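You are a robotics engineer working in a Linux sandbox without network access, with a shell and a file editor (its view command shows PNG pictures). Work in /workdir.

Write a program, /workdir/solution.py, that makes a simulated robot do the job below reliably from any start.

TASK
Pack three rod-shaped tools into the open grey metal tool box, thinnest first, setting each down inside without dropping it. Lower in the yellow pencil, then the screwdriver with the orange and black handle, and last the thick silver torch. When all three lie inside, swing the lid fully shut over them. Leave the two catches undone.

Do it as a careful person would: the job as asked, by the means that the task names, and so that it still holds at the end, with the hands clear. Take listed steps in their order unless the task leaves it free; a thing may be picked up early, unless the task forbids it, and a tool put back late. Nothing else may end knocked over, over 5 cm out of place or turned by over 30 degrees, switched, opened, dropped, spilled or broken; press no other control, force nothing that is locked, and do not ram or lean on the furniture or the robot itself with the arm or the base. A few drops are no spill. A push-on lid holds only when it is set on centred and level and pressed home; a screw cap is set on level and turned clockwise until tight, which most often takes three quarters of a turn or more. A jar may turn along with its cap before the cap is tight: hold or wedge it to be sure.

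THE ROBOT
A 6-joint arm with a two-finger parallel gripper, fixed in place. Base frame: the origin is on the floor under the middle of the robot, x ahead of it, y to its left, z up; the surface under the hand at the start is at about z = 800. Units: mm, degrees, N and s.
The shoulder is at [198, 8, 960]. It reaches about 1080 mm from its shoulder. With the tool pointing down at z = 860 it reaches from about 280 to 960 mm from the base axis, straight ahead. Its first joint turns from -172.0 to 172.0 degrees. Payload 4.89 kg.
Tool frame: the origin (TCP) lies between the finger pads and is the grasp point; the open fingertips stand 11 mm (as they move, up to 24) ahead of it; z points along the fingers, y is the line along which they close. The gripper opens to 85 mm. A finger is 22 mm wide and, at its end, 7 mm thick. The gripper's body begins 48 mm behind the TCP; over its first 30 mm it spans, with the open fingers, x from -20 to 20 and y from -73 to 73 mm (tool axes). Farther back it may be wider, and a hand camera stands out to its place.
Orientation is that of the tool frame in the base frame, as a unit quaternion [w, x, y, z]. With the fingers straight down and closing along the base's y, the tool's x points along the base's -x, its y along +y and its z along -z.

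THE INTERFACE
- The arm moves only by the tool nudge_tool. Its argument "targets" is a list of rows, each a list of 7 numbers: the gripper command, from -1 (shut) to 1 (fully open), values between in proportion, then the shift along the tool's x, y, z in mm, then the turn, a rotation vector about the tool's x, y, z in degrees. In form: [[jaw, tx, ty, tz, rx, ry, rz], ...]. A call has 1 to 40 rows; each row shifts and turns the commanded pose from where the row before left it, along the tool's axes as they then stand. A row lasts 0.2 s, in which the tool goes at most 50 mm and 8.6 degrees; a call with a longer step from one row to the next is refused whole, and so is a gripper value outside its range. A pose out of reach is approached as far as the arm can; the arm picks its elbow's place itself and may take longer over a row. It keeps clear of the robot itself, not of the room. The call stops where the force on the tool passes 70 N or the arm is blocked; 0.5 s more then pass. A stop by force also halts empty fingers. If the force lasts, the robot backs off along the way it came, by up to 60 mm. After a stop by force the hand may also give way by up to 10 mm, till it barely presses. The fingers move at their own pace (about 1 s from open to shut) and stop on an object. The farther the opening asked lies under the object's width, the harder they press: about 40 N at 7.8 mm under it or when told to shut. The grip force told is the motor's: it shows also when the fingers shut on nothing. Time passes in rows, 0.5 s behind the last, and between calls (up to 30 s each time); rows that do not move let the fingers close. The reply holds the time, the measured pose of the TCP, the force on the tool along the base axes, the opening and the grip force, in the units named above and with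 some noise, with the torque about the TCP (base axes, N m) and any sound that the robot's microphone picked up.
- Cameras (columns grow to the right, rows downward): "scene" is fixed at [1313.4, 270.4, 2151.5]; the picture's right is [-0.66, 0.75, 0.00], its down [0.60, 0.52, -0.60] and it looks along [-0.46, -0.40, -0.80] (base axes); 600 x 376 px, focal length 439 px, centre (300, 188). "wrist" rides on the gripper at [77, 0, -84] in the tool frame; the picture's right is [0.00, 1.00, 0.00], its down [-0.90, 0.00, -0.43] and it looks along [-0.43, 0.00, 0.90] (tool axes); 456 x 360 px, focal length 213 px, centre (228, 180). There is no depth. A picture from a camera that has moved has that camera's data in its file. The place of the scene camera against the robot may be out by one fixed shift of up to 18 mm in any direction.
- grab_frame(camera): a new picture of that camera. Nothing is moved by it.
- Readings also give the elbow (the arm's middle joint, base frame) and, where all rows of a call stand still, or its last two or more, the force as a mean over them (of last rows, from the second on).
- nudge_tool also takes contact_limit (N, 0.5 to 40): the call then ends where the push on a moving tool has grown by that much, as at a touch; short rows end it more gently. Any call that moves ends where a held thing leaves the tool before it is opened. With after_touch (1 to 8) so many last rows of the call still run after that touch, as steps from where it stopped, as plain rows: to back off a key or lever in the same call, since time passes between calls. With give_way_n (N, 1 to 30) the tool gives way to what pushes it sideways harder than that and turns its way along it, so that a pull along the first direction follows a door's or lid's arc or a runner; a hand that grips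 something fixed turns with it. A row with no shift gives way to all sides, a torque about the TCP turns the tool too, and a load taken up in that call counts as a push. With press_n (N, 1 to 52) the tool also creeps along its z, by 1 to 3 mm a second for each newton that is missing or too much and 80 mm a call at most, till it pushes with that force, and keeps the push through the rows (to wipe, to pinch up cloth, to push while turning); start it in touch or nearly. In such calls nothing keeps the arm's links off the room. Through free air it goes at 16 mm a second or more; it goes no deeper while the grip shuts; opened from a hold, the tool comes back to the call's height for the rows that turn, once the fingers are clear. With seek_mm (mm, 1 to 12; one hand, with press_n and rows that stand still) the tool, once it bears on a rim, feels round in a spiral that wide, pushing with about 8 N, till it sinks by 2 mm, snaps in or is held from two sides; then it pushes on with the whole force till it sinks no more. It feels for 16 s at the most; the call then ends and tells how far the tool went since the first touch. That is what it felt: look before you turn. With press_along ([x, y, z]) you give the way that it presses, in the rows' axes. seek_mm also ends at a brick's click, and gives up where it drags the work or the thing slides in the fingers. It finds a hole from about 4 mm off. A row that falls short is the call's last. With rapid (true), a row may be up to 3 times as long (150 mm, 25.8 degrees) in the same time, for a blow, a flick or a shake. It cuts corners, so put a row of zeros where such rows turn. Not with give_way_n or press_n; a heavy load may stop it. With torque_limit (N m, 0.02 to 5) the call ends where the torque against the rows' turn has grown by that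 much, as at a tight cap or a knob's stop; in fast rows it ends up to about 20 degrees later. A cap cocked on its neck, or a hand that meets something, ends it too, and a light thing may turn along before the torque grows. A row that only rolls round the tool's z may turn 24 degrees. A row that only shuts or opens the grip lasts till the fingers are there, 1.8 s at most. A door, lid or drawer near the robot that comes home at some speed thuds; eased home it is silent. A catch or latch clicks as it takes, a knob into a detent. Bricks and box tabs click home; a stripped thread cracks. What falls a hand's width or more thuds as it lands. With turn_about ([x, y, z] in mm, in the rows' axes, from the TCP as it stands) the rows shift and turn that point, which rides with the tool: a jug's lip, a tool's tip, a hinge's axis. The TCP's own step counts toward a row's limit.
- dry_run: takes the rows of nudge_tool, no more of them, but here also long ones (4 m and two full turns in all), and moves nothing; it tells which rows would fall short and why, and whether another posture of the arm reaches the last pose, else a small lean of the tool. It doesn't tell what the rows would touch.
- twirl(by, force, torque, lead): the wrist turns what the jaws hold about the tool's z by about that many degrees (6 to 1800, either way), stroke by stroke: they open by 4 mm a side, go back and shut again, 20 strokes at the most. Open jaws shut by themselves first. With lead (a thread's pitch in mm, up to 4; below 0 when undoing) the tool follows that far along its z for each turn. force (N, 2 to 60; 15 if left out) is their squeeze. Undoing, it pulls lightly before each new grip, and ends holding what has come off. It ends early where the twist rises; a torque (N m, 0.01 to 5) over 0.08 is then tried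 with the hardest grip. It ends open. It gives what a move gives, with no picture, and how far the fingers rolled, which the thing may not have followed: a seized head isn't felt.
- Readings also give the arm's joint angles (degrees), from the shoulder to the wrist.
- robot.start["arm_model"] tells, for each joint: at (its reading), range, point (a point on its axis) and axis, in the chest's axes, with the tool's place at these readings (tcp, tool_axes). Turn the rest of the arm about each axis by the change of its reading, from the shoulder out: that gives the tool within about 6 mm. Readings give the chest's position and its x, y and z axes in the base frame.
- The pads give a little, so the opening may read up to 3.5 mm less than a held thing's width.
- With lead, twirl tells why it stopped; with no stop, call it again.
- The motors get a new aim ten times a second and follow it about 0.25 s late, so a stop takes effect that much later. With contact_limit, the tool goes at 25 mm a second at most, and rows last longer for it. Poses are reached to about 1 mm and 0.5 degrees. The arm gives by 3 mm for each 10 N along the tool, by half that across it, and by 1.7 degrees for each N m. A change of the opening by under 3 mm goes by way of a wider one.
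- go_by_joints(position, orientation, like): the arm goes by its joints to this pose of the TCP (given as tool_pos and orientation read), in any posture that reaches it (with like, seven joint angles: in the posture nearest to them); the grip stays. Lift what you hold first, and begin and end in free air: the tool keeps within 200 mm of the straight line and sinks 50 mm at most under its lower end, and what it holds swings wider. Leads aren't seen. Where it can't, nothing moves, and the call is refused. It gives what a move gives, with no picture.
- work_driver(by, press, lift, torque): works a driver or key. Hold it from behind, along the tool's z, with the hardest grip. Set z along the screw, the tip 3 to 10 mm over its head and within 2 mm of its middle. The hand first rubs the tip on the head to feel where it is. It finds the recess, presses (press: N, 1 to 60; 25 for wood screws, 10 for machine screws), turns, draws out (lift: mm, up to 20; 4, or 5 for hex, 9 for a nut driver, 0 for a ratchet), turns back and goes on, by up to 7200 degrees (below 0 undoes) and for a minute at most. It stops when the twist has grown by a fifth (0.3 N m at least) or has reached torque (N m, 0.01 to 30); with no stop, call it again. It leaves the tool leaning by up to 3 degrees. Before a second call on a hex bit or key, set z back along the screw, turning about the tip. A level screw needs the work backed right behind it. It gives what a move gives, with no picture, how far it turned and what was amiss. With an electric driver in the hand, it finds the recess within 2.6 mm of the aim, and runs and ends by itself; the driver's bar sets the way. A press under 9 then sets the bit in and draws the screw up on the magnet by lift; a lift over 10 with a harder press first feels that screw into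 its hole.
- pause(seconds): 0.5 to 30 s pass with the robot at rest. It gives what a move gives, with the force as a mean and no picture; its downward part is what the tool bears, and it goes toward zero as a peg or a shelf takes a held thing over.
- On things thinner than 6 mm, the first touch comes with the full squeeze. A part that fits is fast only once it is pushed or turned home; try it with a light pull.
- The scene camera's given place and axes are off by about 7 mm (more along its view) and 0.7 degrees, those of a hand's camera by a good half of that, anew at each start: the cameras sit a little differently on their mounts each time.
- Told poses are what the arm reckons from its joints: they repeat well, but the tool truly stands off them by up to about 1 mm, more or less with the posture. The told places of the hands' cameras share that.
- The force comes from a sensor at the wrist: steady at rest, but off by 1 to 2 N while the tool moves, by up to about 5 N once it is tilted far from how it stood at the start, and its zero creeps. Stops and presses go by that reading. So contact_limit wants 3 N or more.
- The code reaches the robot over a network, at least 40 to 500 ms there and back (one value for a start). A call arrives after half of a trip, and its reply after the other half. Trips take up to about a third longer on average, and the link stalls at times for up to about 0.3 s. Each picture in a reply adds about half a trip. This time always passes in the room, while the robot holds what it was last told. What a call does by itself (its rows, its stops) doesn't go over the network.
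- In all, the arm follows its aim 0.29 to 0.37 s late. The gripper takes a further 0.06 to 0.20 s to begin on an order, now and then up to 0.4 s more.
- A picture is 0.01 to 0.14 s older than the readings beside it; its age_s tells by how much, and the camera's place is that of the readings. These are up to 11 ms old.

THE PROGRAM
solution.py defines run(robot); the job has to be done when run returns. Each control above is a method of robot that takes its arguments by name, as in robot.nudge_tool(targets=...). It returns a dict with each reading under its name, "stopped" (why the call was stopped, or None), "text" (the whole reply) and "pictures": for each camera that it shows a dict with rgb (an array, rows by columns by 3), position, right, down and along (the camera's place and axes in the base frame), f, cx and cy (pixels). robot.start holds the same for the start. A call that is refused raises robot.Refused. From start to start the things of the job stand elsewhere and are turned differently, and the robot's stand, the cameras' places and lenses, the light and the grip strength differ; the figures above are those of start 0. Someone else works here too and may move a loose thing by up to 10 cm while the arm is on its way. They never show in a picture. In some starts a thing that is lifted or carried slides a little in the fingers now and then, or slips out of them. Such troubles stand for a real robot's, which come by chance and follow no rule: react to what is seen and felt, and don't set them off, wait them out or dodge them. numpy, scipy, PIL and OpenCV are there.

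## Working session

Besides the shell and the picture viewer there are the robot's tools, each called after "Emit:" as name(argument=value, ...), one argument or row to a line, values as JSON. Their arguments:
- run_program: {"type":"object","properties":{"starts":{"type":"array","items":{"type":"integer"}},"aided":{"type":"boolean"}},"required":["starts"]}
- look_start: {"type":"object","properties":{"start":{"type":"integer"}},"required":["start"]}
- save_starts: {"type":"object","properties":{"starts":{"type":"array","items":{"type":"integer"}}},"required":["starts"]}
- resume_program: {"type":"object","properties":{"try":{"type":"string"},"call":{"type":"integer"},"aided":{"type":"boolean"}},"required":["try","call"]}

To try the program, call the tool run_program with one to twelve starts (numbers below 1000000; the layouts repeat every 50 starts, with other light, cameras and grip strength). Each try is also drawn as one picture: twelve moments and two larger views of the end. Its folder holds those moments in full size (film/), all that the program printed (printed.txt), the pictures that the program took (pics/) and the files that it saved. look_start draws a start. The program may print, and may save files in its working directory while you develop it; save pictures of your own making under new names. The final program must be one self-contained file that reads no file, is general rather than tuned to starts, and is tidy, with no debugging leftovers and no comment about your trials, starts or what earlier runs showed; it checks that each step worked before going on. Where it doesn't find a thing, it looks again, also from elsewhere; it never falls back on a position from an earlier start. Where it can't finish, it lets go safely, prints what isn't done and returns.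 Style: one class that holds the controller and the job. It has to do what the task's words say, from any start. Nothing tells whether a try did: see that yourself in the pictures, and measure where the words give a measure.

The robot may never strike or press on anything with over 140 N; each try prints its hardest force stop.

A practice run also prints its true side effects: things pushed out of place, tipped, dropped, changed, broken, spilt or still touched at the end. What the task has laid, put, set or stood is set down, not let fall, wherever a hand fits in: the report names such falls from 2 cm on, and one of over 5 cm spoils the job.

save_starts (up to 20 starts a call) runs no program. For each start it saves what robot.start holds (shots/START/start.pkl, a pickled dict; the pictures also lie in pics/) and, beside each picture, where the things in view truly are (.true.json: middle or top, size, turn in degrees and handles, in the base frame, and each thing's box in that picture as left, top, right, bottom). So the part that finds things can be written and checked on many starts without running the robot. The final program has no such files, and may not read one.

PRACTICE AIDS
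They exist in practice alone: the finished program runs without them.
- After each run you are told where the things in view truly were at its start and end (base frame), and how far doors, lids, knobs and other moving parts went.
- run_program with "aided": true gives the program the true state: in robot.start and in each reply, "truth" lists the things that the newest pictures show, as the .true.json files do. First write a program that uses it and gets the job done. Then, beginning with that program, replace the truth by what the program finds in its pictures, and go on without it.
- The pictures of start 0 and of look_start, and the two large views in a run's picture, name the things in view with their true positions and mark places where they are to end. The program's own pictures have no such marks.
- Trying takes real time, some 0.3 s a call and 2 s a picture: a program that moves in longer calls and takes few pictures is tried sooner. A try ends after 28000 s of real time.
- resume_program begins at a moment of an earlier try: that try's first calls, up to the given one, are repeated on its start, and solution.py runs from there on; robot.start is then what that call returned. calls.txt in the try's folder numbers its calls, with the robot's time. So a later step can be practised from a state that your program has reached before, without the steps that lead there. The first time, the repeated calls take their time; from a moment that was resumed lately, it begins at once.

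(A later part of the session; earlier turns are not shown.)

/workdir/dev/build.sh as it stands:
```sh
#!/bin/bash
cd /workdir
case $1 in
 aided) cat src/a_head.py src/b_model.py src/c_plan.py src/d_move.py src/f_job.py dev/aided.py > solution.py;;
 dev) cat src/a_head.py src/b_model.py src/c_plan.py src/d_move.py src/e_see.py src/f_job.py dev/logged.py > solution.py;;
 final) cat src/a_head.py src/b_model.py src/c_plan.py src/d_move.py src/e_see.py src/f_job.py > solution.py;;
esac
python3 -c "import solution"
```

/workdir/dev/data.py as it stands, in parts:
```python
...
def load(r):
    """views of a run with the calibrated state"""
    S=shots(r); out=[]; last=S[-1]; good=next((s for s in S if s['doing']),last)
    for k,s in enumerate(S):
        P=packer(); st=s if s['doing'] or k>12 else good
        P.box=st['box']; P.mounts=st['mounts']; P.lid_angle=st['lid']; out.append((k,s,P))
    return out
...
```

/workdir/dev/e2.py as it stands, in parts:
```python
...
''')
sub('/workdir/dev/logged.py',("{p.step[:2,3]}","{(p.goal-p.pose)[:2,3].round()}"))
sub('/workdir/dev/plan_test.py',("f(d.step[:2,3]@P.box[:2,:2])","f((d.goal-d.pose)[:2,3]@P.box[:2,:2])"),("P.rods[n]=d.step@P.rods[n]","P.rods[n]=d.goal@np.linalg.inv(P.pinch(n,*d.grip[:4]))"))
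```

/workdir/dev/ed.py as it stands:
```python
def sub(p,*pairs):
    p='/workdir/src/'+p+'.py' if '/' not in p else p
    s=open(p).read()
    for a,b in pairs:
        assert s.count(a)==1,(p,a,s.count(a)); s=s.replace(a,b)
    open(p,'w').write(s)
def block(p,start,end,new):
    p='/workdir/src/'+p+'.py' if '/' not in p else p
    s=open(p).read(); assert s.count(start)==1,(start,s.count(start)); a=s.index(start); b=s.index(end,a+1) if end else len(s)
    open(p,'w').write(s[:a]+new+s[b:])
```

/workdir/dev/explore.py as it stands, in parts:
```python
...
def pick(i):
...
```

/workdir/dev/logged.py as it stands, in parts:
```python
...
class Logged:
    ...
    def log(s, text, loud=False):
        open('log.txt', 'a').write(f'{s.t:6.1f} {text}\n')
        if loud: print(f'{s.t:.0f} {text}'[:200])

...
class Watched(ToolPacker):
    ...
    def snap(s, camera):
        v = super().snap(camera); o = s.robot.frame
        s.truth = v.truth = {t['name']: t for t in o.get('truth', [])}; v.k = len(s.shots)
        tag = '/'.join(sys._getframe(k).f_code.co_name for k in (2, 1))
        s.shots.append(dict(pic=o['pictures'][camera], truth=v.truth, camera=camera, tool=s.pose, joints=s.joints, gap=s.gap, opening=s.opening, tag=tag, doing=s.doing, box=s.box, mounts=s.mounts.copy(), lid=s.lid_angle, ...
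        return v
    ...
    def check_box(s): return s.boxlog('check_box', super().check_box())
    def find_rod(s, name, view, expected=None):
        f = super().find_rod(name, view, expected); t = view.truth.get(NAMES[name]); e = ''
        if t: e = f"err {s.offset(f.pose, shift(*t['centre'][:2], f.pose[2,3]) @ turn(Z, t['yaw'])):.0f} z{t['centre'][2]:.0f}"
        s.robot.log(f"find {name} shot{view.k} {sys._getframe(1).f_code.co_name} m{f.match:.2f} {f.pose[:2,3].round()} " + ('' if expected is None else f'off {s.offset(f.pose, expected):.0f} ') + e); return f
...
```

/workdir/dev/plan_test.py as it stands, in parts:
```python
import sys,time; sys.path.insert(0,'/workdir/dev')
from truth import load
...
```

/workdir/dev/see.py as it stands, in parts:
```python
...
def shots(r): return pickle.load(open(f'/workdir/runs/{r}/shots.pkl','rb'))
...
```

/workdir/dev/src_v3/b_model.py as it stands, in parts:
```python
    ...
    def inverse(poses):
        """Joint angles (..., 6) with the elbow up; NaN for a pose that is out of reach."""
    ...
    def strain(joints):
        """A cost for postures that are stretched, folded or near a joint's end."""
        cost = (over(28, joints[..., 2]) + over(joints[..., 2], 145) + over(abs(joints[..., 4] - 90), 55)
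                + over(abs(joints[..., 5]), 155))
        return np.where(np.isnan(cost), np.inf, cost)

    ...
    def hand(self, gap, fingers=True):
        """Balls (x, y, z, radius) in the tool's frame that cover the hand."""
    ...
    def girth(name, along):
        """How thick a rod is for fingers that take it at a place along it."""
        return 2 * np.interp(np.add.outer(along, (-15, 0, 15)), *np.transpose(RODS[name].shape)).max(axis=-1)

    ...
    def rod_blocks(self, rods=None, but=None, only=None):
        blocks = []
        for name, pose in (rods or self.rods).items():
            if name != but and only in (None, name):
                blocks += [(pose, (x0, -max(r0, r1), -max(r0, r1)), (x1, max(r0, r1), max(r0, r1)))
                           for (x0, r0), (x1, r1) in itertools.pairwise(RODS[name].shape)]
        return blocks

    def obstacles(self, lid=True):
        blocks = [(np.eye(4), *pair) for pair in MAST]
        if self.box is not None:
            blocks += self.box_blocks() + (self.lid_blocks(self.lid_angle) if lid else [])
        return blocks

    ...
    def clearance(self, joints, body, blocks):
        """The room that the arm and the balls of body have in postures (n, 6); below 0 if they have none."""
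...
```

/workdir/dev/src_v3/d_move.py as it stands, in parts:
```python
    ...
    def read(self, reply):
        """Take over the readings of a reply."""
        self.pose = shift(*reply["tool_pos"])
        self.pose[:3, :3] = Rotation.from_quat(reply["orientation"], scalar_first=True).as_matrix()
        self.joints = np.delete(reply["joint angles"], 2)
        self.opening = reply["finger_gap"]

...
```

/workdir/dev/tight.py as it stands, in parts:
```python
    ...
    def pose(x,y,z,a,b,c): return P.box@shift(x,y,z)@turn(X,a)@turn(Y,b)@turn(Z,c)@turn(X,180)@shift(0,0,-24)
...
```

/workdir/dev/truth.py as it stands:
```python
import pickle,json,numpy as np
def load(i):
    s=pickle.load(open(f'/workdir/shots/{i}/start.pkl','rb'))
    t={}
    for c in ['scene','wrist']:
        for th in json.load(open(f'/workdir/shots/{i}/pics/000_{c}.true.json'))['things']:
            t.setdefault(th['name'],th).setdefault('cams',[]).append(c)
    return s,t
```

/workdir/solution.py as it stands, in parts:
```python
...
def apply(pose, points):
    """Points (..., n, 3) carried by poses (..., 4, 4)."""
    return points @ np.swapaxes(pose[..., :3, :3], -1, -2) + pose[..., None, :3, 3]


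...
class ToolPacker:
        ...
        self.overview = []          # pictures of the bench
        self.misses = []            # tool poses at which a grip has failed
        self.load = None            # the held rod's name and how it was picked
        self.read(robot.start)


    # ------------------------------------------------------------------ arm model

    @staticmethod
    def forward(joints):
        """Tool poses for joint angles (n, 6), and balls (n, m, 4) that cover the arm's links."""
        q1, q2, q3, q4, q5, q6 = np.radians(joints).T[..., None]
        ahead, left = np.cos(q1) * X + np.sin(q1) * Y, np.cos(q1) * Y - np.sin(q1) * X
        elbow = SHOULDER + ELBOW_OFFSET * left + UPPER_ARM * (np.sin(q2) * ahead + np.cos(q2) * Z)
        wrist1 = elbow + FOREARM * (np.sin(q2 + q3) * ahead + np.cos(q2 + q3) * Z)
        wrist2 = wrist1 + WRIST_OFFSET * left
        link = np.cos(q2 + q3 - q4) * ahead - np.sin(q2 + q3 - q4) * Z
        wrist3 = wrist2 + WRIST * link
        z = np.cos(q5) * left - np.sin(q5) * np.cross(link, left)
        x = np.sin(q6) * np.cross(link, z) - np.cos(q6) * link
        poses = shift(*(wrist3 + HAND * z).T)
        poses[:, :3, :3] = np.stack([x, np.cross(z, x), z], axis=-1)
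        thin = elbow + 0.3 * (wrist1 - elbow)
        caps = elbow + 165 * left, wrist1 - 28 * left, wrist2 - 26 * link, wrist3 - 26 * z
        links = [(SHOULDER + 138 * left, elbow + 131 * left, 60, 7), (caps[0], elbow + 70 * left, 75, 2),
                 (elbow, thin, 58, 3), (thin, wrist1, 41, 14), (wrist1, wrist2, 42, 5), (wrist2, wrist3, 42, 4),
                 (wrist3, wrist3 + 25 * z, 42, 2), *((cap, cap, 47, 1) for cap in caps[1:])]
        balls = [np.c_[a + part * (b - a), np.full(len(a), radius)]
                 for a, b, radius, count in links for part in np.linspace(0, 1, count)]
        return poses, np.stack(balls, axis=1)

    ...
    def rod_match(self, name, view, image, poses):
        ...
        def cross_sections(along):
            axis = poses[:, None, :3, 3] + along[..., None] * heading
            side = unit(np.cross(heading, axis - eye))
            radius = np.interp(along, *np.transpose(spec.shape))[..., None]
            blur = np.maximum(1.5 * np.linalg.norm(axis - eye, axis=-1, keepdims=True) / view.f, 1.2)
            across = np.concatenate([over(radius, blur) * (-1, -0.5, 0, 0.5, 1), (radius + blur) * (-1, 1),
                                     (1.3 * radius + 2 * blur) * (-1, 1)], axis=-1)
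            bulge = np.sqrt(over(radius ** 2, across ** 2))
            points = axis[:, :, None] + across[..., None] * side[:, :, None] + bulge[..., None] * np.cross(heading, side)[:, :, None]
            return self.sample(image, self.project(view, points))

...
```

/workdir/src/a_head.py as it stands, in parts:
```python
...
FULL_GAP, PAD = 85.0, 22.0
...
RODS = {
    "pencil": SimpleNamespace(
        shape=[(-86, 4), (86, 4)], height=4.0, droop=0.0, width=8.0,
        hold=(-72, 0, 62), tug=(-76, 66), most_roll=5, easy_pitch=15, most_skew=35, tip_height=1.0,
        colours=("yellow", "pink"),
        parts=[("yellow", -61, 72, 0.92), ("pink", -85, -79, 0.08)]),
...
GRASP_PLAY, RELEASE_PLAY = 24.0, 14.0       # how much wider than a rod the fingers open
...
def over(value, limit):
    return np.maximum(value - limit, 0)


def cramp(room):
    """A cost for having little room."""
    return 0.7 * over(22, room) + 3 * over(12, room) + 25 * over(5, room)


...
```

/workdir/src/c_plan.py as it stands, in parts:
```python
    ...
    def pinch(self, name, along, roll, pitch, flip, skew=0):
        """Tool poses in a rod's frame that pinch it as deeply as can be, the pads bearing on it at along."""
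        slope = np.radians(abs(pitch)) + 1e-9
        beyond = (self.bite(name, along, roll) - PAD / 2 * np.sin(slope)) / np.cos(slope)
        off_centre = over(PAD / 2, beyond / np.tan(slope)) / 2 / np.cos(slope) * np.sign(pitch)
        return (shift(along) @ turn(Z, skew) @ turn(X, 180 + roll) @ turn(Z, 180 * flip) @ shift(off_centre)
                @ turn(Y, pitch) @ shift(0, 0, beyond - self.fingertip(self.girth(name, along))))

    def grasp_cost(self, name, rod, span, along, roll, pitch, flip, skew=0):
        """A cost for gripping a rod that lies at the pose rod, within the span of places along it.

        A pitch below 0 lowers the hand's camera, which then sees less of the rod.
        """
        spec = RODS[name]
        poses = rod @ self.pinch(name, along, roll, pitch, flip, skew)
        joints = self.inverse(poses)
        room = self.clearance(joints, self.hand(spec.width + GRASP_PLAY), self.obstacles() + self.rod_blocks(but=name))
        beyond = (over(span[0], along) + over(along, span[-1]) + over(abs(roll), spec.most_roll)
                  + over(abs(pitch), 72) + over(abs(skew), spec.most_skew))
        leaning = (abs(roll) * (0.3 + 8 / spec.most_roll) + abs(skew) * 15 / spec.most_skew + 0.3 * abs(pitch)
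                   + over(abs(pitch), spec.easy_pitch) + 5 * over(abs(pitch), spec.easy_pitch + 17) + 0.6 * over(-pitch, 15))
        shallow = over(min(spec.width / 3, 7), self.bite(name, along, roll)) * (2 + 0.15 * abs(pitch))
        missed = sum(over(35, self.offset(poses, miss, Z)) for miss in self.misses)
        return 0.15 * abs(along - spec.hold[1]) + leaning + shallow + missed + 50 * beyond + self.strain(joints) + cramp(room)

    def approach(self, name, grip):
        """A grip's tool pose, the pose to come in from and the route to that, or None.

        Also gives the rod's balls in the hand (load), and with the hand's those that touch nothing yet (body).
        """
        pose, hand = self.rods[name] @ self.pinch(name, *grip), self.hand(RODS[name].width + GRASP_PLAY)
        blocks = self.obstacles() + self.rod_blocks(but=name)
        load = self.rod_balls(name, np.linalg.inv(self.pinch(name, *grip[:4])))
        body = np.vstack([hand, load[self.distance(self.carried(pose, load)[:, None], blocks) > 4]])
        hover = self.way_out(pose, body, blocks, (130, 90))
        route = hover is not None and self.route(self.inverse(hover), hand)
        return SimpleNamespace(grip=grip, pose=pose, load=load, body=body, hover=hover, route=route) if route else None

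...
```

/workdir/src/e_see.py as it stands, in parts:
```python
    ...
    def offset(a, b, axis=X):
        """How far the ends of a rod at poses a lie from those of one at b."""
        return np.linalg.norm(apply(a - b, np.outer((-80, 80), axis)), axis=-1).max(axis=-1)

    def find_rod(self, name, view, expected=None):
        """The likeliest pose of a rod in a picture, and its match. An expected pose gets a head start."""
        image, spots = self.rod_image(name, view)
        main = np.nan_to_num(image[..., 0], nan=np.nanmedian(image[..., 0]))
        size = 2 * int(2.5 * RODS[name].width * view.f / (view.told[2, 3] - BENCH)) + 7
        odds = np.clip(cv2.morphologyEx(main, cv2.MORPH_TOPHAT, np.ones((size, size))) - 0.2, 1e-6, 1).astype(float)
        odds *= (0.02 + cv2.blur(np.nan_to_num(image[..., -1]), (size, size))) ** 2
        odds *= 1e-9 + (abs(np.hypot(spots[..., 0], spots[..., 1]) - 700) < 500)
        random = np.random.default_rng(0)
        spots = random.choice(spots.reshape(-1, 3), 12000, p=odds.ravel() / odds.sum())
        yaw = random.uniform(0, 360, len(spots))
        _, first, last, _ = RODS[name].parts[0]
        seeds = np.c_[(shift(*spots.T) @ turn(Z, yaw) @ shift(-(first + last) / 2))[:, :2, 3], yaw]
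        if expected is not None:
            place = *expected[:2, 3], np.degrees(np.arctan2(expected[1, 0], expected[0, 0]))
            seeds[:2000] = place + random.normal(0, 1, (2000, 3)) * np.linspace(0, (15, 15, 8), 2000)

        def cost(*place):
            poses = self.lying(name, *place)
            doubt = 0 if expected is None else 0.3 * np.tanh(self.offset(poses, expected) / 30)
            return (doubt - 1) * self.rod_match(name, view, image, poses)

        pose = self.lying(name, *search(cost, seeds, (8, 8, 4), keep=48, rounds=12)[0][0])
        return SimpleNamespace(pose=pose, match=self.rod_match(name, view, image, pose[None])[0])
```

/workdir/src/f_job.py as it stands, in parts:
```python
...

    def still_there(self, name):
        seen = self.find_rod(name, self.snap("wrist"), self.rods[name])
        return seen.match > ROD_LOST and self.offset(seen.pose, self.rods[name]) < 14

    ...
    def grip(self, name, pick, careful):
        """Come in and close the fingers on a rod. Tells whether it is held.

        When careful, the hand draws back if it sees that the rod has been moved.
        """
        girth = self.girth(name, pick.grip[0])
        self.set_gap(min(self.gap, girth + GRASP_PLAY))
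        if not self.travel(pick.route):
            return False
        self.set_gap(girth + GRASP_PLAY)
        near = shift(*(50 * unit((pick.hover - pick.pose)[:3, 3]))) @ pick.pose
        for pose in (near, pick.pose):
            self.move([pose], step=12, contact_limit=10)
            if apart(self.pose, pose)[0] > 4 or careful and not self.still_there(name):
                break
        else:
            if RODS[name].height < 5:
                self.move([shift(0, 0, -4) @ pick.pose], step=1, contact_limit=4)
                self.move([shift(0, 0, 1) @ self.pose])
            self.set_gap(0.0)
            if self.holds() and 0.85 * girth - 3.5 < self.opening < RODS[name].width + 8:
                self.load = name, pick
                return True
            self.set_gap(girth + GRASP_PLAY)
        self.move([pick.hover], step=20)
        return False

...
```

```bash
cd /workdir/dev; python3 - <<'EOF'
import pickle
R=pickle.load(open('still_res.pkl','rb'))
for a,b in zip([None]+R,R):
    if b['moved']>14: print(b['r'],b['k'],b['n'],round(b['moved']),round(b['h']),'| before:',a and a['r']==b['r'] and a['k']==b['k']-1 and round(a['moved']))
EOF
cat > /tmp/e5.py <<'EOF'
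import sys; sys.path.insert(0,'/workdir/dev')
from ed import *
sub('e_see',
('''    def find_rod(self, name, view, expected=None):
        """The likeliest pose of a rod in a picture, and its match. An expected pose gets a head start."""''',
'''    def find_rod(self, name, view, expected=None, trust=0.3):
        """The likeliest pose of a rod in a picture, and its match. An expected pose gets a head start of trust."""'''),
("else 0.3 * np.tanh(self.offset","else trust * np.tanh(self.offset"))
sub('f_job',
("""    def still_there(self, name):
        seen = self.find_rod(name, self.snap("wrist"), self.rods[name])""",
"""    def still_there(self, name, trust):
        seen = self.find_rod(name, self.snap("wrist"), self.rods[name], trust)"""),
("for pose in (near, pick.pose):","for pose, trust in ((near, 0.08), (pick.pose, 0.25)):"),
("not self.still_there(name):","not self.still_there(name, trust):"))
block('c_plan','    def grasp_cost(','    def approach','''    def grasp_cost(self, name, rod, span, along, roll, pitch, flip, skew=0):
        """A cost for gripping a rod that lies at the pose rod, within the span of places along it.

        A pitch below 0 lowers the hand's camera, which then sees less of the rod.
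        Fingers that are both pitched and skewed would ride up on it.
        """
        spec, bite = RODS[name], self.bite(name, along, roll)
        poses = rod @ self.pinch(name, along, roll, pitch, flip, skew)
        joints = self.inverse(poses)
        room = self.clearance(joints, self.hand(spec.width + GRASP_PLAY), self.obstacles() + self.rod_blocks(but=name))
        beyond = (over(span[0], along) + over(along, span[-1]) + over(abs(roll), spec.most_roll)
                  + over(abs(pitch), 72) + over(abs(skew), spec.most_skew))
        leaning = (abs(roll) * (0.3 + 8 / spec.most_roll) + abs(skew) * 15 / spec.most_skew + 0.3 * abs(pitch)
                   + over(abs(pitch), spec.easy_pitch) + 5 * over(abs(pitch), spec.easy_pitch + 17) + 0.6 * over(-pitch, 15))
        shallow = over(min(spec.width / 3, 7), bite) * (2 + 0.15 * abs(pitch))
        riding = np.minimum(over(abs(skew), abs(pitch) / 2), 4 * over(PAD * np.sin(np.radians(abs(pitch))), bite + 1))
        at_a_step = over(self.girth(name, along) / 2, np.interp(along, *np.transpose(spec.shape)) + 4)
        missed = sum(over(35, self.offset(poses, miss, Z)) for miss in self.misses)
        return (0.15 * abs(along - spec.hold[1]) + leaning + shallow + 6 * riding + 6 * at_a_step + missed
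                + 50 * beyond + self.strain(joints) + cramp(room))

''')
sub('/workdir/dev/logged.py',("def find_rod(s, name, view, expected=None):","def find_rod(s, name, view, expected=None, trust=0.3):"),("super().find_rod(name, view, expected)","super().find_rod(name, view, expected, trust)"))
EOF
python3 /tmp/e5.py; cd /workdir; dev/build.sh dev; cd dev; OMP_NUM_THREADS=1 timeout 500 python3 plan_test.py 5 15 20 21 23 37 43 12 14
```

```text
016_start143 8 pencil 71 872 | before: False
016_start143 9 pencil 71 828 | before: 71
016_start164 9 pencil 54 825 | before: 1
016_start173 15 pencil 160 876 | before: False
016_start173 16 pencil 160 826 | before: 160
016_start208 14 screwdriver 98 878 | before: False
016_start208 43 torch 336 878 | before: False
016_start208 44 torch 336 838 | before: 336
021_start112 9 pencil 91 826 | before: 2
021_start162 9 pencil 69 826 | before: 1
021_start167 14 screwdriver 62 879 | before: False
022_start112 9 pencil 75 826 | before: 3
022_start114 24 torch 106 877 | before: False
022_start155 8 pencil 84 862 | before: False
022_start173 9 pencil 67 828 | before: 2
022_start173 15 pencil 161 873 | before: False
022_start173 16 pencil 161 827 | before: 161
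023_start162 21 screwdriver 77 841 | before: False
023_start214 18 screwdriver 50 876 | before: False
023_start264 14 screwdriver 76 856 | before: False
025_start237 8 pencil 85 876 | before: False
025_start262 24 torch 105 878 | before: False
025_start264 24 torch 55 878 | before: False
025_start264 25 torch 55 828 | before: 55
 5 | DRAG(65,1,31,1,-15 by 50,115) 3,0,13> | -48,0,-8> | -15,0,0> 23s
15 | DRAG(65,0,21,1,0 by 49,99) 7,0,12> | -47,0,0> | -20,0,0> 20s
20 | 61,0,-3> L15 r5 | DRAG(15,-8,-12,0,0 by 73,27) -42,-13,-16> L8 r6 s2 | -20,10,22> r5 17s
21 | DRAG(-37,-4,-15,1,-7 by 48,-9) 0,0,14> | -48,0,12> | -20,0,0> 20s
23 | DRAG(-21,5,-31,0,-15 by 58,50) 49,1,-3> | -21,0,-24> | -19,0,14> 24s
37 | -1,0,-1> | DRAG(15,-23,0,0,0 by -70,104) -48,0,-6> | -19,0,0> 15s
43 | DRAG(65,0,31,1,-6 by 69,0) 10,0,-15> | -47,0,0> | -19,0,-6> 22s
12 | 1,0,3> | DRAG(90,9,58,1,0 by 35,-210) -20,2,31> | -20,0,0> 18s
14 | 1,0,0> | DRAG(-82,-32,-40,1,5 by 68,-139) -74,-19,12> | -19,0,0> 42s
```

```bash
cd /workdir/dev; cat > /tmp/e6.py <<'EOF'
import sys; sys.path.insert(0,'/workdir/dev')
from ed import *
block('b_model','''    @staticmethod
    def girth(''','''    @staticmethod
    def lid_on_box''','''    @staticmethod
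    def radius(name, along):
        return np.interp(along, *np.transpose(RODS[name].shape))

    def girth(self, name, along):
        """How thick a rod is for fingers that take it at a place along it."""
        return 2 * self.radius(name, np.add.outer(along, (-15, 0, 15))).max(axis=-1)

    def rod_balls(self, name, pose):
        """Balls that cover a rod at a pose."""
        (first, first_radius), *_, (last, last_radius) = RODS[name].shape
        along = np.linspace(first + first_radius / 2, last - last_radius / 2, 16)
        return np.c_[apply(pose, np.outer(along, X)), self.radius(name, along)]

''')
sub('c_plan',("over(self.girth(name, along) / 2, np.interp(along, *np.transpose(spec.shape)) + 4)","over(abs(self.radius(name, along + 20) - self.radius(name, along - 20)), 5)"))
sub('e_see',("radius = np.interp(along, *np.transpose(spec.shape))[..., None]","radius = self.radius(name, along)[..., None]"))
EOF
python3 /tmp/e6.py; cd /workdir; dev/build.sh dev; cd dev; OMP_NUM_THREADS=1 timeout 500 python3 plan_test.py 20 37 23 12; cd ..; dev/build.sh final; awk 'length>130' solution.py | wc -l; python3 -m pyflakes solution.py 2>&1 | head
```

```text
20 | 61,0,-3> L15 r5 | DRAG(22,-8,-10,0,0 by 73,27) -38,-11,-14> L9 r6 | -30,-9,27> r6 16s
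37 | -1,0,-1> | DRAG(20,-22,0,0,0 by -70,105) -48,0,-6> | -19,0,0> 15s
23 | DRAG(-21,5,-31,0,-15 by 58,50) 49,1,-3> | -21,0,-24> | -19,0,14> 21s
12 | 1,0,3> | DRAG(90,9,58,1,0 by 35,-210) -20,2,31> | -20,0,0> 17s
3
python3.13: No module named pyflakes
```

```bash
cd /workdir; dev/build.sh dev; cp -r src dev/src_v4
```

```text
(no output)
```

Emit:
run_program(
  starts=[400,401,402,403,404,405,406,407,408,409,410,411],
  aided=true,
)

```text
start 400: the program ran to its end; ended at 339 s after 95 calls; force stops 0; side effects: none; picture: runs/026_start400/film.png
truly, at the start (base frame, mm): pencil middle [441.0, -136.0, 804.0], turned 0.0 degrees; tool box middle [703.0, -437.0, 866.0], turned -47.0 degrees; cross screwdriver middle [312.0, -334.0, 815.0], turned 87.0 degrees; torch middle [822.0, 161.0, 822.0], turned 138.0 degrees; tool box lid middle [812.0, -554.0, 1025.0], turned to 105.0 degrees (shut 0.0, open 105.0)
truly, at the end (base frame, mm): tool box middle [703.0, -437.0, 866.0], turned -47.0 degrees; tool box lid middle [700.0, -434.0, 962.0], turned to -0.0 degrees (shut 0.0, open 105.0); right tool box catch middle [534.0, -417.0, 891.0], turned to 80.0 degrees (shut 0.0, open 80.0); gauge plunger middle [891.0, -509.0, 962.0], slid to -0.0 (shut 0.0, open 40.0); left tool box catch middle [695.0, -267.0, 891.0], turned to 80.0 degrees (shut 0.0, open 80.0)
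truly, parts that move: tool box lid turns from 0 (shut) to 105 (open) degrees: 105 at the start, -0 to 105 on the way, -0 at the end; left tool box catch turns from 0 (shut) to 80 (open) degrees: 80 at the start, 80 to 80 on the way, 80 at the end; right tool box catch turns from 0 (shut) to 80 (open) degrees: 80 at the start, 80 to 80 on the way, 80 at the end; meter on key slides from 0 (shut) to 2 (open) mm: -0 at the start, -0 to -0 on the way, -0 at the end; count key slides from 0 (shut) to 6 (open) mm: -0 at the start, -0 to -0 on the way, -0 at the end; gauge plunger slides from 0 (shut) to 40 (open) mm: -0 at the start, -0 to -0 on the way, -0 at the end
The three tools lie in the box and its lid is shut.
real 461s

start 401: the program ran to its end; ended at 311 s after 92 calls; force stops 0; side effects: none; picture: runs/026_start401/film.png
truly, at the start (base frame, mm): pencil middle [324.0, 283.0, 804.0], turned -173.0 degrees; tool box middle [689.0, 309.0, 866.0], turned 73.0 degrees; cross screwdriver middle [759.0, -54.0, 815.0], turned -130.0 degrees; torch middle [78.0, 704.0, 822.0], turned -176.0 degrees; tool box lid middle [736.0, 462.0, 1025.0], turned to 105.0 degrees (shut 0.0, open 105.0)
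truly, at the end (base frame, mm): tool box middle [689.0, 309.0, 866.0], turned 73.0 degrees; tool box lid middle [687.0, 304.0, 962.0], turned to -0.0 degrees (shut 0.0, open 105.0); left tool box catch middle [545.0, 217.0, 891.0], turned to 80.0 degrees (shut 0.0, open 80.0); right tool box catch middle [755.0, 152.0, 891.0], turned to 80.0 degrees (shut 0.0, open 80.0); gauge plunger middle [792.0, 608.0, 962.0], slid to -0.0 (shut 0.0, open 40.0)
truly, parts that move: tool box lid turns from 0 (shut) to 105 (open) degrees: 105 at the start, -0 to 105 on the way, -0 at the end; right tool box catch turns from 0 (shut) to 80 (open) degrees: 80 at the start, 80 to 80 on the way, 80 at the end; left tool box catch turns from 0 (shut) to 80 (open) degrees: 80 at the start, 80 to 80 on the way, 80 at the end; gauge plunger slides from 0 (shut) to 40 (open) mm: -0 at the start, -0 to -0 on the way, -0 at the end; meter on key slides from 0 (shut) to 2 (open) mm: -0 at the start, -0 to -0 on the way, -0 at the end
The three tools lie in the box and its lid is shut.
real 376s

start 402: the program ran to its end; ended at 310 s after 94 calls; force stops 0; side effects: none; picture: runs/026_start402/film.png
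truly, at the start (base frame, mm): pencil middle [419.0, -186.0, 804.0], turned 47.0 degrees; tool box middle [577.0, -412.0, 866.0], turned 101.0 degrees; cross screwdriver middle [367.0, -763.0, 815.0], turned -144.0 degrees; torch middle [536.0, 56.0, 822.0], turned -81.0 degrees; tool box lid middle [545.0, -255.0, 1025.0], turned to 105.0 degrees (shut 0.0, open 105.0)
truly, at the end (base frame, mm): tool box middle [577.0, -412.0, 866.0], turned 101.0 degrees; tool box lid middle [578.0, -417.0, 962.0], turned to -0.0 degrees (shut 0.0, open 105.0); left tool box catch middle [495.0, -561.0, 891.0], turned to 80.0 degrees (shut 0.0, open 80.0); right tool box catch middle [710.0, -518.0, 891.0], turned to 80.0 degrees (shut 0.0, open 80.0)
truly, parts that move: tool box lid turns from 0 (shut) to 105 (open) degrees: 105 at the start, -0 to 105 on the way, -0 at the end; left tool box catch turns from 0 (shut) to 80 (open) degrees: 80 at the start, 80 to 80 on the way, 80 at the end; right tool box catch turns from 0 (shut) to 80 (open) degrees: 80 at the start, 80 to 80 on the way, 80 at the end; meter on key slides from 0 (shut) to 2 (open) mm: -0 at the start, -0 to -0 on the way, -0 at the end; gauge plunger slides from 0 (shut) to 40 (open) mm: -0 at the start, -0 to -0 on the way, -0 at the end
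The three tools lie in the box and its lid is shut.
real 432s

start 403: the program ran to its end; ended at 300 s after 95 calls; force stops 0; side effects: none; picture: runs/026_start403/film.png
truly, at the start (base frame, mm): pencil middle [216.0, 709.0, 804.0], turned -167.0 degrees; tool box middle [572.0, 486.0, 866.0], turned -146.0 degrees; cross screwdriver middle [800.0, 212.0, 815.0], turned 30.0 degrees; torch middle [220.0, 964.0, 822.0], turned -10.0 degrees; tool box lid middle [440.0, 397.0, 1025.0], turned to 105.0 degrees (shut 0.0, open 105.0)
truly, at the end (base frame, mm): tool box middle [572.0, 486.0, 866.0], turned -146.0 degrees; tool box lid middle [576.0, 489.0, 962.0], turned to -0.0 degrees (shut 0.0, open 105.0); left tool box catch middle [742.0, 467.0, 891.0], turned to 80.0 degrees (shut 0.0, open 80.0); right tool box catch middle [620.0, 650.0, 891.0], turned to 80.0 degrees (shut 0.0, open 80.0)
truly, parts that move: tool box lid turns from 0 (shut) to 105 (open) degrees: 105 at the start, -0 to 105 on the way, -0 at the end; right tool box catch turns from 0 (shut) to 80 (open) degrees: 80 at the start, 80 to 80 on the way, 80 at the end; left tool box catch turns from 0 (shut) to 80 (open) degrees: 80 at the start, 80 to 80 on the way, 80 at the end; meter on key slides from 0 (shut) to 2 (open) mm: -0 at the start, -0 to -0 on the way, -0 at the end
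The three tools lie in the box and its lid is shut.
real 394s

start 404: the program ran to its end; ended at 325 s after 93 calls; force stops 0; side effects: none; picture: runs/026_start404/film.png
truly, at the start (base frame, mm): pencil middle [627.0, -23.0, 804.0], turned -120.0 degrees; tool box middle [725.0, -259.0, 866.0], turned -94.0 degrees; cross screwdriver middle [587.0, -798.0, 815.0], turned 116.0 degrees; torch middle [680.0, 353.0, 822.0], turned -123.0 degrees; tool box lid middle [715.0, -418.0, 1025.0], turned to 105.0 degrees (shut 0.0, open 105.0)
truly, at the end (base frame, mm): tool box middle [725.0, -259.0, 866.0], turned -94.0 degrees; tool box lid middle [725.0, -254.0, 962.0], turned to -0.0 degrees (shut 0.0, open 105.0); right tool box catch middle [623.0, -121.0, 891.0], turned to 80.0 degrees (shut 0.0, open 80.0); left tool box catch middle [843.0, -135.0, 891.0], turned to 80.0 degrees (shut 0.0, open 80.0)
truly, parts that move: tool box lid turns from 0 (shut) to 105 (open) degrees: 105 at the start, -0 to 105 on the way, -0 at the end; right tool box catch turns from 0 (shut) to 80 (open) degrees: 80 at the start, 80 to 80 on the way, 80 at the end; left tool box catch turns from 0 (shut) to 80 (open) degrees: 80 at the start, 80 to 80 on the way, 80 at the end; gauge plunger slides from 0 (shut) to 40 (open) mm: -0 at the start, -0 to -0 on the way, -0 at the end; meter on key slides from 0 (shut) to 2 (open) mm: -0 at the start, -0 to -0 on the way, -0 at the end
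The three tools lie in the box and its lid is shut.
real 444s

start 405: the program ran to its end; ended at 453 s after 119 calls; force stops 0; side effects: none; picture: runs/026_start405/film.png
truly, at the start (base frame, mm): pencil middle [578.0, 436.0, 804.0], turned -124.0 degrees; tool box middle [712.0, 263.0, 866.0], turned 148.0 degrees; cross screwdriver middle [943.0, -47.0, 815.0], turned -50.0 degrees; torch middle [445.0, 503.0, 822.0], turned -27.0 degrees; tool box lid middle [577.0, 348.0, 1025.0], turned to 105.0 degrees (shut 0.0, open 105.0)
truly, at the end (base frame, mm): tool box middle [712.0, 263.0, 866.0], turned 148.0 degrees; tool box lid middle [717.0, 261.0, 962.0], turned to -0.0 degrees (shut 0.0, open 105.0); left tool box catch middle [764.0, 101.0, 891.0], turned to 80.0 degrees (shut 0.0, open 80.0); right tool box catch middle [882.0, 287.0, 891.0], turned to 80.0 degrees (shut 0.0, open 80.0)
truly, parts that move: tool box lid turns from 0 (shut) to 105 (open) degrees: 105 at the start, -0 to 105 on the way, -0 at the end; left tool box catch turns from 0 (shut) to 80 (open) degrees: 80 at the start, 80 to 80 on the way, 80 at the end; right tool box catch turns from 0 (shut) to 80 (open) degrees: 80 at the start, 80 to 80 on the way, 80 at the end; gauge plunger slides from 0 (shut) to 40 (open) mm: -0 at the start, -0 to -0 on the way, -0 at the end
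64 DRAG pencil [ 66.   2.  32.   1. -15.] [-104.  -71.]
318 PICK FAILED torch
The three tools lie in the box and its lid is shut.
real 514s

start 406: the program ran to its end; ended at 326 s after 93 calls; force stops 0; side effects: none; picture: runs/026_start406/film.png
truly, at the start (base frame, mm): pencil middle [452.0, 296.0, 804.0], turned -32.0 degrees; tool box middle [630.0, -52.0, 866.0], turned -67.0 degrees; cross screwdriver middle [423.0, -375.0, 815.0], turned 49.0 degrees; torch middle [378.0, 677.0, 822.0], turned -119.0 degrees; tool box lid middle [694.0, -198.0, 1025.0], turned to 105.0 degrees (shut 0.0, open 105.0)
truly, at the end (base frame, mm): tool box middle [630.0, -52.0, 866.0], turned -67.0 degrees; tool box lid middle [628.0, -47.0, 962.0], turned to -0.0 degrees (shut 0.0, open 105.0); left tool box catch middle [679.0, 112.0, 891.0], turned to 80.0 degrees (shut 0.0, open 80.0); right tool box catch middle [477.0, 25.0, 891.0], turned to 80.0 degrees (shut 0.0, open 80.0)
truly, parts that move: tool box lid turns from 0 (shut) to 105 (open) degrees: 105 at the start, -0 to 105 on the way, -0 at the end; right tool box catch turns from 0 (shut) to 80 (open) degrees: 80 at the start, 80 to 80 on the way, 80 at the end; left tool box catch turns from 0 (shut) to 80 (open) degrees: 80 at the start, 80 to 80 on the way, 80 at the end; gauge plunger slides from 0 (shut) to 40 (open) mm: -0 at the start, -0 to -0 on the way, -0 at the end; gauge clear key slides from 0 (shut) to 2 (open) mm: -0 at the start, -0 to -0 on the way, -0 at the end; scale tare key slides from 0 (shut) to 2 (open) mm: -0 at the start, -0 to -0 on the way, -0 at the end; scale on key slides from 0 (shut) to 2 (open) mm: -0 at the start, -0 to -0 on the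 way, -0 at the end
The three tools lie in the box and its lid is shut.
real 425s

start 407: the program ran to its end; ended at 304 s after 94 calls; force stops 0; side effects: none; picture: runs/026_start407/film.png
truly, at the start (base frame, mm): pencil middle [756.0, 97.0, 804.0], turned 102.0 degrees; tool box middle [671.0, -256.0, 866.0], turned -106.0 degrees; cross screwdriver middle [562.0, -571.0, 815.0], turned 115.0 degrees; torch middle [662.0, 500.0, 822.0], turned -14.0 degrees; tool box lid middle [627.0, -409.0, 1025.0], turned to 105.0 degrees (shut 0.0, open 105.0); right tool box catch middle [601.0, -100.0, 891.0], turned to 80.0 degrees (shut 0.0, open 80.0)
truly, at the end (base frame, mm): tool box middle [671.0, -256.0, 866.0], turned -106.0 degrees; tool box lid middle [672.0, -251.0, 962.0], turned to -0.0 degrees (shut 0.0, open 105.0); right tool box catch middle [601.0, -100.0, 891.0], turned to 80.0 degrees (shut 0.0, open 80.0); left tool box catch middle [813.0, -160.0, 891.0], turned to 80.0 degrees (shut 0.0, open 80.0)
truly, parts that move: tool box lid turns from 0 (shut) to 105 (open) degrees: 105 at the start, -0 to 105 on the way, -0 at the end; right tool box catch turns from 0 (shut) to 80 (open) degrees: 80 at the start, 80 to 80 on the way, 80 at the end; left tool box catch turns from 0 (shut) to 80 (open) degrees: 80 at the start, 80 to 80 on the way, 80 at the end; gauge plunger slides from 0 (shut) to 40 (open) mm: -0 at the start, -0 to -0 on the way, -0 at the end; meter on key slides from 0 (shut) to 2 (open) mm: -0 at the start, -0 to -0 on the way, -0 at the end
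The three tools lie in the box and its lid is shut.
real 435s

start 408: the program ran to its end; ended at 330 s after 104 calls; force stops 0; side effects: pencil was let fall 3 cm into its place; cross screwdriver was let fall 2 cm into its place; picture: runs/026_start408/film.png
truly, at the start (base frame, mm): pencil middle [588.0, -242.0, 804.0], turned 109.0 degrees; tool box middle [424.0, -595.0, 866.0], turned 138.0 degrees; cross screwdriver middle [103.0, -799.0, 815.0], turned -155.0 degrees; torch middle [732.0, -138.0, 822.0], turned 126.0 degrees; tool box lid middle [305.0, -489.0, 1025.0], turned to 105.0 degrees (shut 0.0, open 105.0)
truly, at the end (base frame, mm): tool box middle [423.0, -595.0, 866.0], turned 138.0 degrees; tool box lid middle [427.0, -598.0, 962.0], turned to -0.0 degrees (shut 0.0, open 105.0); right tool box catch middle [594.0, -600.0, 891.0], turned to 80.0 degrees (shut 0.0, open 80.0); left tool box catch middle [448.0, -764.0, 891.0], turned to 80.0 degrees (shut 0.0, open 80.0)
truly, parts that move: tool box lid turns from 0 (shut) to 105 (open) degrees: 105 at the start, -0 to 105 on the way, -0 at the end; right tool box catch turns from 0 (shut) to 80 (open) degrees: 80 at the start, 80 to 80 on the way, 80 at the end; left tool box catch turns from 0 (shut) to 80 (open) degrees: 80 at the start, 80 to 80 on the way, 80 at the end; meter on key slides from 0 (shut) to 2 (open) mm: -0 at the start, -0 to -0 on the way, -0 at the end; gauge plunger slides from 0 (shut) to 40 (open) mm: -0 at the start, -0 to -0 on the way, -0 at the end
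78 PICK FAILED pencil
116 inhand pencil err [-10.   1.   0.] yaw -1
The three tools lie in the box and its lid is shut.
real 461s

start 409: the program ran to its end; ended at 305 s after 96 calls; force stops 0; side effects: none; picture: runs/026_start409/film.png
truly, at the start (base frame, mm): pencil middle [563.0, 103.0, 804.0], turned 103.0 degrees; tool box middle [844.0, -351.0, 866.0], turned -30.0 degrees; cross screwdriver middle [589.0, -733.0, 815.0], turned 70.0 degrees; torch middle [670.0, 79.0, 822.0], turned 102.0 degrees; tool box lid middle [982.0, -432.0, 1025.0], turned to 105.0 degrees (shut 0.0, open 105.0)
truly, at the end (base frame, mm): tool box middle [844.0, -351.0, 866.0], turned -30.0 degrees; tool box lid middle [840.0, -349.0, 962.0], turned to -0.0 degrees (shut 0.0, open 105.0); right tool box catch middle [676.0, -380.0, 891.0], turned to 80.0 degrees (shut 0.0, open 80.0); left tool box catch middle [787.0, -190.0, 891.0], turned to 80.0 degrees (shut 0.0, open 80.0)
truly, parts that move: tool box lid turns from 0 (shut) to 105 (open) degrees: 105 at the start, -0 to 105 on the way, -0 at the end; right tool box catch turns from 0 (shut) to 80 (open) degrees: 80 at the start, 80 to 80 on the way, 80 at the end; left tool box catch turns from 0 (shut) to 80 (open) degrees: 80 at the start, 80 to 80 on the way, 80 at the end; gauge plunger slides from 0 (shut) to 40 (open) mm: -0 at the start, -0 to -0 on the way, -0 at the end; meter on key slides from 0 (shut) to 2 (open) mm: -0 at the start, -0 to -0 on the way, -0 at the end
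The three tools lie in the box and its lid is shut.
real 454s

start 410: the program ran to its end; ended at 338 s after 103 calls; force stops 0; side effects: none; picture: runs/026_start410/film.png
truly, at the start (base frame, mm): pencil middle [284.0, 375.0, 804.0], turned -38.0 degrees; tool box middle [561.0, 285.0, 866.0], turned -39.0 degrees; cross screwdriver middle [853.0, 66.0, 815.0], turned 117.0 degrees; torch middle [385.0, 429.0, 822.0], turned -83.0 degrees; tool box lid middle [685.0, 184.0, 1025.0], turned to 105.0 degrees (shut 0.0, open 105.0)
truly, at the end (base frame, mm): tool box middle [561.0, 285.0, 866.0], turned -39.0 degrees; tool box lid middle [557.0, 288.0, 962.0], turned to -0.0 degrees (shut 0.0, open 105.0); right tool box catch middle [390.0, 282.0, 891.0], turned to 80.0 degrees (shut 0.0, open 80.0); left tool box catch middle [529.0, 453.0, 891.0], turned to 80.0 degrees (shut 0.0, open 80.0)
truly, parts that move: tool box lid turns from 0 (shut) to 105 (open) degrees: 105 at the start, -0 to 105 on the way, -0 at the end; right tool box catch turns from 0 (shut) to 80 (open) degrees: 80 at the start, 80 to 80 on the way, 80 at the end; left tool box catch turns from 0 (shut) to 80 (open) degrees: 80 at the start, 80 to 80 on the way, 80 at the end; meter on key slides from 0 (shut) to 2 (open) mm: -0 at the start, -0 to -0 on the way, -0 at the end
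143 PICK FAILED screwdriver
The three tools lie in the box and its lid is shut.
real 460s

start 411: the program ran to its end; ended at 321 s after 96 calls; force stops 0; side effects: none; picture: runs/026_start411/film.png
truly, at the start (base frame, mm): pencil middle [369.0, 499.0, 804.0], turned -25.0 degrees; tool box middle [614.0, 203.0, 866.0], turned -170.0 degrees; cross screwdriver middle [295.0, -123.0, 815.0], turned 63.0 degrees; torch middle [412.0, 874.0, 822.0], turned -70.0 degrees; tool box lid middle [456.0, 175.0, 1025.0], turned to 105.0 degrees (shut 0.0, open 105.0)
truly, at the end (base frame, mm): tool box middle [613.0, 203.0, 866.0], turned -170.0 degrees; tool box lid middle [618.0, 204.0, 962.0], turned to -0.0 degrees (shut 0.0, open 105.0); left tool box catch middle [761.0, 118.0, 891.0], turned to 80.0 degrees (shut 0.0, open 80.0); right tool box catch middle [723.0, 334.0, 891.0], turned to 80.0 degrees (shut 0.0, open 80.0)
truly, parts that move: tool box lid turns from 0 (shut) to 105 (open) degrees: 105 at the start, -0 to 105 on the way, -0 at the end; right tool box catch turns from 0 (shut) to 80 (open) degrees: 80 at the start, 80 to 80 on the way, 80 at the end; left tool box catch turns from 0 (shut) to 80 (open) degrees: 80 at the start, 80 to 80 on the way, 80 at the end; gauge plunger slides from 0 (shut) to 40 (open) mm: -0 at the start, -0 to -0 on the way, -0 at the end; meter on key slides from 0 (shut) to 2 (open) mm: -0 at the start, -0 to -0 on the way, -0 at the end; gauge clear key slides from 0 (shut) to 2 (open) mm: -0 at the start, -0 to -0 on the way, -0 at the end
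The three tools lie in the box and its lid is shut.
real 401s
```

```bash
cd /workdir; cat > dev/inside.py <<'EOF'
import glob,pickle,sys,numpy as np
for r in sorted(glob.glob(f'/workdir/runs/{sys.argv[1]}_*')):
    S=pickle.load(open(r+'/shots.pkl','rb')); b=S[-1]['box']; out=[]
    for n in ('pencil','cross screwdriver','torch'):
        t=[s['truth'][n] for s in S if n in s['truth']][-1]; p=(np.array(t['centre'])-b[:3,3])@b[:3,:3]
        out.append(('in' if abs(p[0])<98 and abs(p[1])<198 and p[2]<60 else 'OUT')+f' z{p[2]:.0f}')
    print(r[-8:],out,'heard' if 'heard' in open(r+'/log.txt').read() else '')
EOF
python3 dev/inside.py 026; python3 dev/inside.py 025; grep -l "left the tool" runs/*/log.txt | wc -l; dev/build.sh final; awk 'length>122 {print FILENAME":"FNR": "length}' src/*.py
```

```text
start400 ['in z7', 'in z18', 'in z25'] 
start401 ['in z7', 'in z18', 'in z25'] 
start402 ['in z7', 'in z18', 'in z25'] 
start403 ['in z7', 'in z18', 'in z24'] 
start404 ['in z7', 'in z18', 'in z25'] 
start405 ['in z7', 'in z18', 'in z25'] 
start406 ['in z7', 'in z18', 'in z25'] 
start407 ['in z7', 'in z18', 'in z25'] 
start408 ['in z7', 'in z18', 'in z21'] 
start409 ['in z7', 'in z18', 'in z25'] 
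start410 ['in z7', 'in z18', 'in z25'] 
start411 ['in z7', 'in z18', 'in z25'] 
start162 ['in z7', 'in z18', 'in z25'] 
start220 ['in z7', 'in z18', 'in z25'] 
start223 ['in z7', 'in z18', 'in z25'] 
start237 ['in z7', 'in z18', 'in z25'] 
start243 ['in z7', 'in z18', 'in z25'] 
start262 ['in z7', 'in z18', 'in z25'] 
start264 ['in z7', 'in z18', 'in z26'] 
start314 ['in z7', 'in z18', 'in z25'] 
9
src/c_plan.py:98: 125
src/c_plan.py:184: 123
src/c_plan.py:242: 132
src/c_plan.py:244: 123
src/c_plan.py:308: 129
src/c_plan.py:328: 126
src/c_plan.py:334: 125
src/e_see.py:75: 140
src/e_see.py:111: 129
src/e_see.py:136: 130
src/e_see.py:183: 133
src/f_job.py:74: 123
```

```bash
cd /workdir; for f in src/*.py; do awk -v f=$f 'length>122 {print f":"FNR":"$0}' $f; done; grep -h "left the tool" runs/0[12]*/log.txt | cut -c1-110 | head -20; grep -h "check_box" runs/026*/log.txt | grep "lid 0" | cut -c8-
```

```text
src/c_plan.py:98:                   + over(abs(pitch), spec.easy_pitch) + 5 * over(abs(pitch), spec.easy_pitch + 17) + 0.6 * over(-pitch, 15))
src/c_plan.py:184:        to_walls = (BOX_X - WALL, BOX_Y - WALL) - abs(apply(np.linalg.inv(self.box), rod[..., :3])[..., :2]) - rod[..., 3:]
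src/c_plan.py:242:            hover = self.way_out(pose, np.vstack([self.hand(width + RELEASE_PLAY), pick.load]), self.obstacles(), (rise + 40, rise))
src/c_plan.py:244:                route = self.route(self.inverse(hover), np.vstack([self.hand(width), pick.load]), self.inverse(pick.hover))
src/c_plan.py:308:                    found.append((cost[i] + cramp(room + 4) + 0.3 * over(CARRY_HEIGHT - 20, lowest), style, options[:, i, None]))
src/c_plan.py:328:            sight = (0.5 * np.hypot(lean_x, lean_y) + 0.5 * np.hypot(*aim) + 40 * abs(farther - 1) + 300 * over(0.85, farther)
src/c_plan.py:334:            return sight + cramp(room - 15) + 0.5 * self.strain(joints) + 2 * over(BENCH + 170, poses[:, 2, 3]) + 0.006 * way
src/e_see.py:75:                "steel": 0.5 * green - 2.5 * np.minimum(tint, 0.3) - 4 * over(red - blue, 0.08) + 0.4 * cv2.GaussianBlur(relief, (0, 0), 1),
src/e_see.py:111:        profile = self.sample(view.logs, strips + np.arange(-2, 3)[:, None] * across[:, None, None, ::-1] * (1, -1)).mean(axis=2)
src/e_see.py:136:                parts = [0.6 * strength * np.arctan(dot(self.project(view, placed[seen], mounts) - found, across) / (0.3 * reach))
src/e_see.py:183:            points = axis[:, :, None] + across[..., None] * side[:, :, None] + bulge[..., None] * np.cross(heading, side)[:, :, None]
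src/f_job.py:74:                marks = apply(guess, np.array([(-95, 0, 0), (-45, 0, 0), (0, 30, 0), (0, -30, 0), (45, 0, 0), (95, 0, 0)]))
  49.6   nudge#21 rows1 limNone -> [531.  370.9 831.9] F[-0.6  1.5  1.1] T[-0.18  0.   -0.17] gap0.0 stopped i
 127.1   nudge#42 rows1 limNone -> [527.9 288.7 828.4] F[-1.8  1.1  0.5] T[ 0.02 -0.11 -0.31] gap0.0 stopped i
 242.3   #77 nudge_tool rows15 lim10 -> [ 526.9 -471.1  977.6] F[ 0.5 -0.1  0.6] gap0.0 stopped in row 6: the 
  94.4   #27 nudge_tool rows38 limNone -> [ 494.4 -127.1  896. ] F[-0.8  0.6  1.3] gap0.0 stopped in row 3: th
 161.4   #54 nudge_tool rows8 lim12 -> [501.5 320.1 835.1] F[-0.7  0.3  1.1] gap0.0 stopped in row 3: the held
 250.6   #72 nudge_tool rows4 limNone -> [ 360.6 -887.3  845.2] F[-1.8 -1.5  0.7] gap0.0 stopped in row 4: the
 344.4   #93 nudge_tool rows25 limNone -> [ 297.5 -834.9 1208.6] F[ 0.2 -0.6  1.5] gap0.0 stopped in row 16: t
  94.2   #24 nudge_tool rows17 lim12 -> [529.3 373.8 833.6] F[ 1.1 -0.5 -0.3] gap0.0 stopped in row 3: the hel
  81.5   #24 nudge_tool rows11 lim12 -> [ 640.8 -167.1  833. ] F[-0.4 -0.8 -0.1] gap0.0 stopped in row 3: the 
 187.9   #52 nudge_tool rows23 lim12 -> [ 290.6 -876.4  843.7] F[-1.6 -0.5  0.6] gap0.0 stopped in row 12: the
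 300.1   #79 nudge_tool rows3 limNone -> [ 380.8 -894.2  847. ] F[-1.9 -1.8  1. ] gap0.0 stopped in row 3: the
  87.7   #24 nudge_tool rows11 lim12 -> [ 645.1 -166.   833.4] F[ 0.8  1.6 -0.2] gap0.0 stopped in row 4: the 
 128.4   #38 nudge_tool rows11 lim12 -> [ 627.  -161.7  833.5] F[0.4 1.  0. ] gap0.0 stopped in row 4: the hel
check_box [ 701.1 -436.8] lid 0 support 0.62 err [-1.4 -1.3] -0.1 true lid -0.0
check_box [688.2 307.6] lid 0 support 0.52 err [-1.6  0.4] -0.2 true lid -0.0
check_box [ 578.8 -414.2] lid 0 support 0.47 err [-2.5 -1.3] 0.1 true lid -0.0
check_box [574.2 486.5] lid 0 support 0.52 err [-2.2  0.8] -0.2 true lid -0.0
check_box [ 724.2 -255.6] lid 0 support 0.54 err [-3.3 -1. ] 0.1 true lid -0.0
check_box [713.  262.6] lid 0 support 0.52 err [-1.  -0.2] -0.2 true lid -0.0
check_box [629.1 -48.8] lid 0 support 0.51 err [-3.3  0.4] 0.0 true lid -0.0
check_box [ 670.4 -251.5] lid 0 support 0.52 err [-4.2 -1.8] 0.3 true lid -0.0
check_box [ 424.3 -595.5] lid 0 support 0.56 err [-1.3 -0.5] 0.1 true lid -0.0
check_box [ 841.8 -350.8] lid 0 support 0.62 err [-2.  -0.9] -0.1 true lid -0.0
check_box [560.1 284.7] lid 0 support 0.55 err [-0.6 -0.8] -0.1 true lid -0.0
check_box [615.6 204.2] lid 0 support 0.56 err [-2.8 -0.7] 0.0 true lid -0.0
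```

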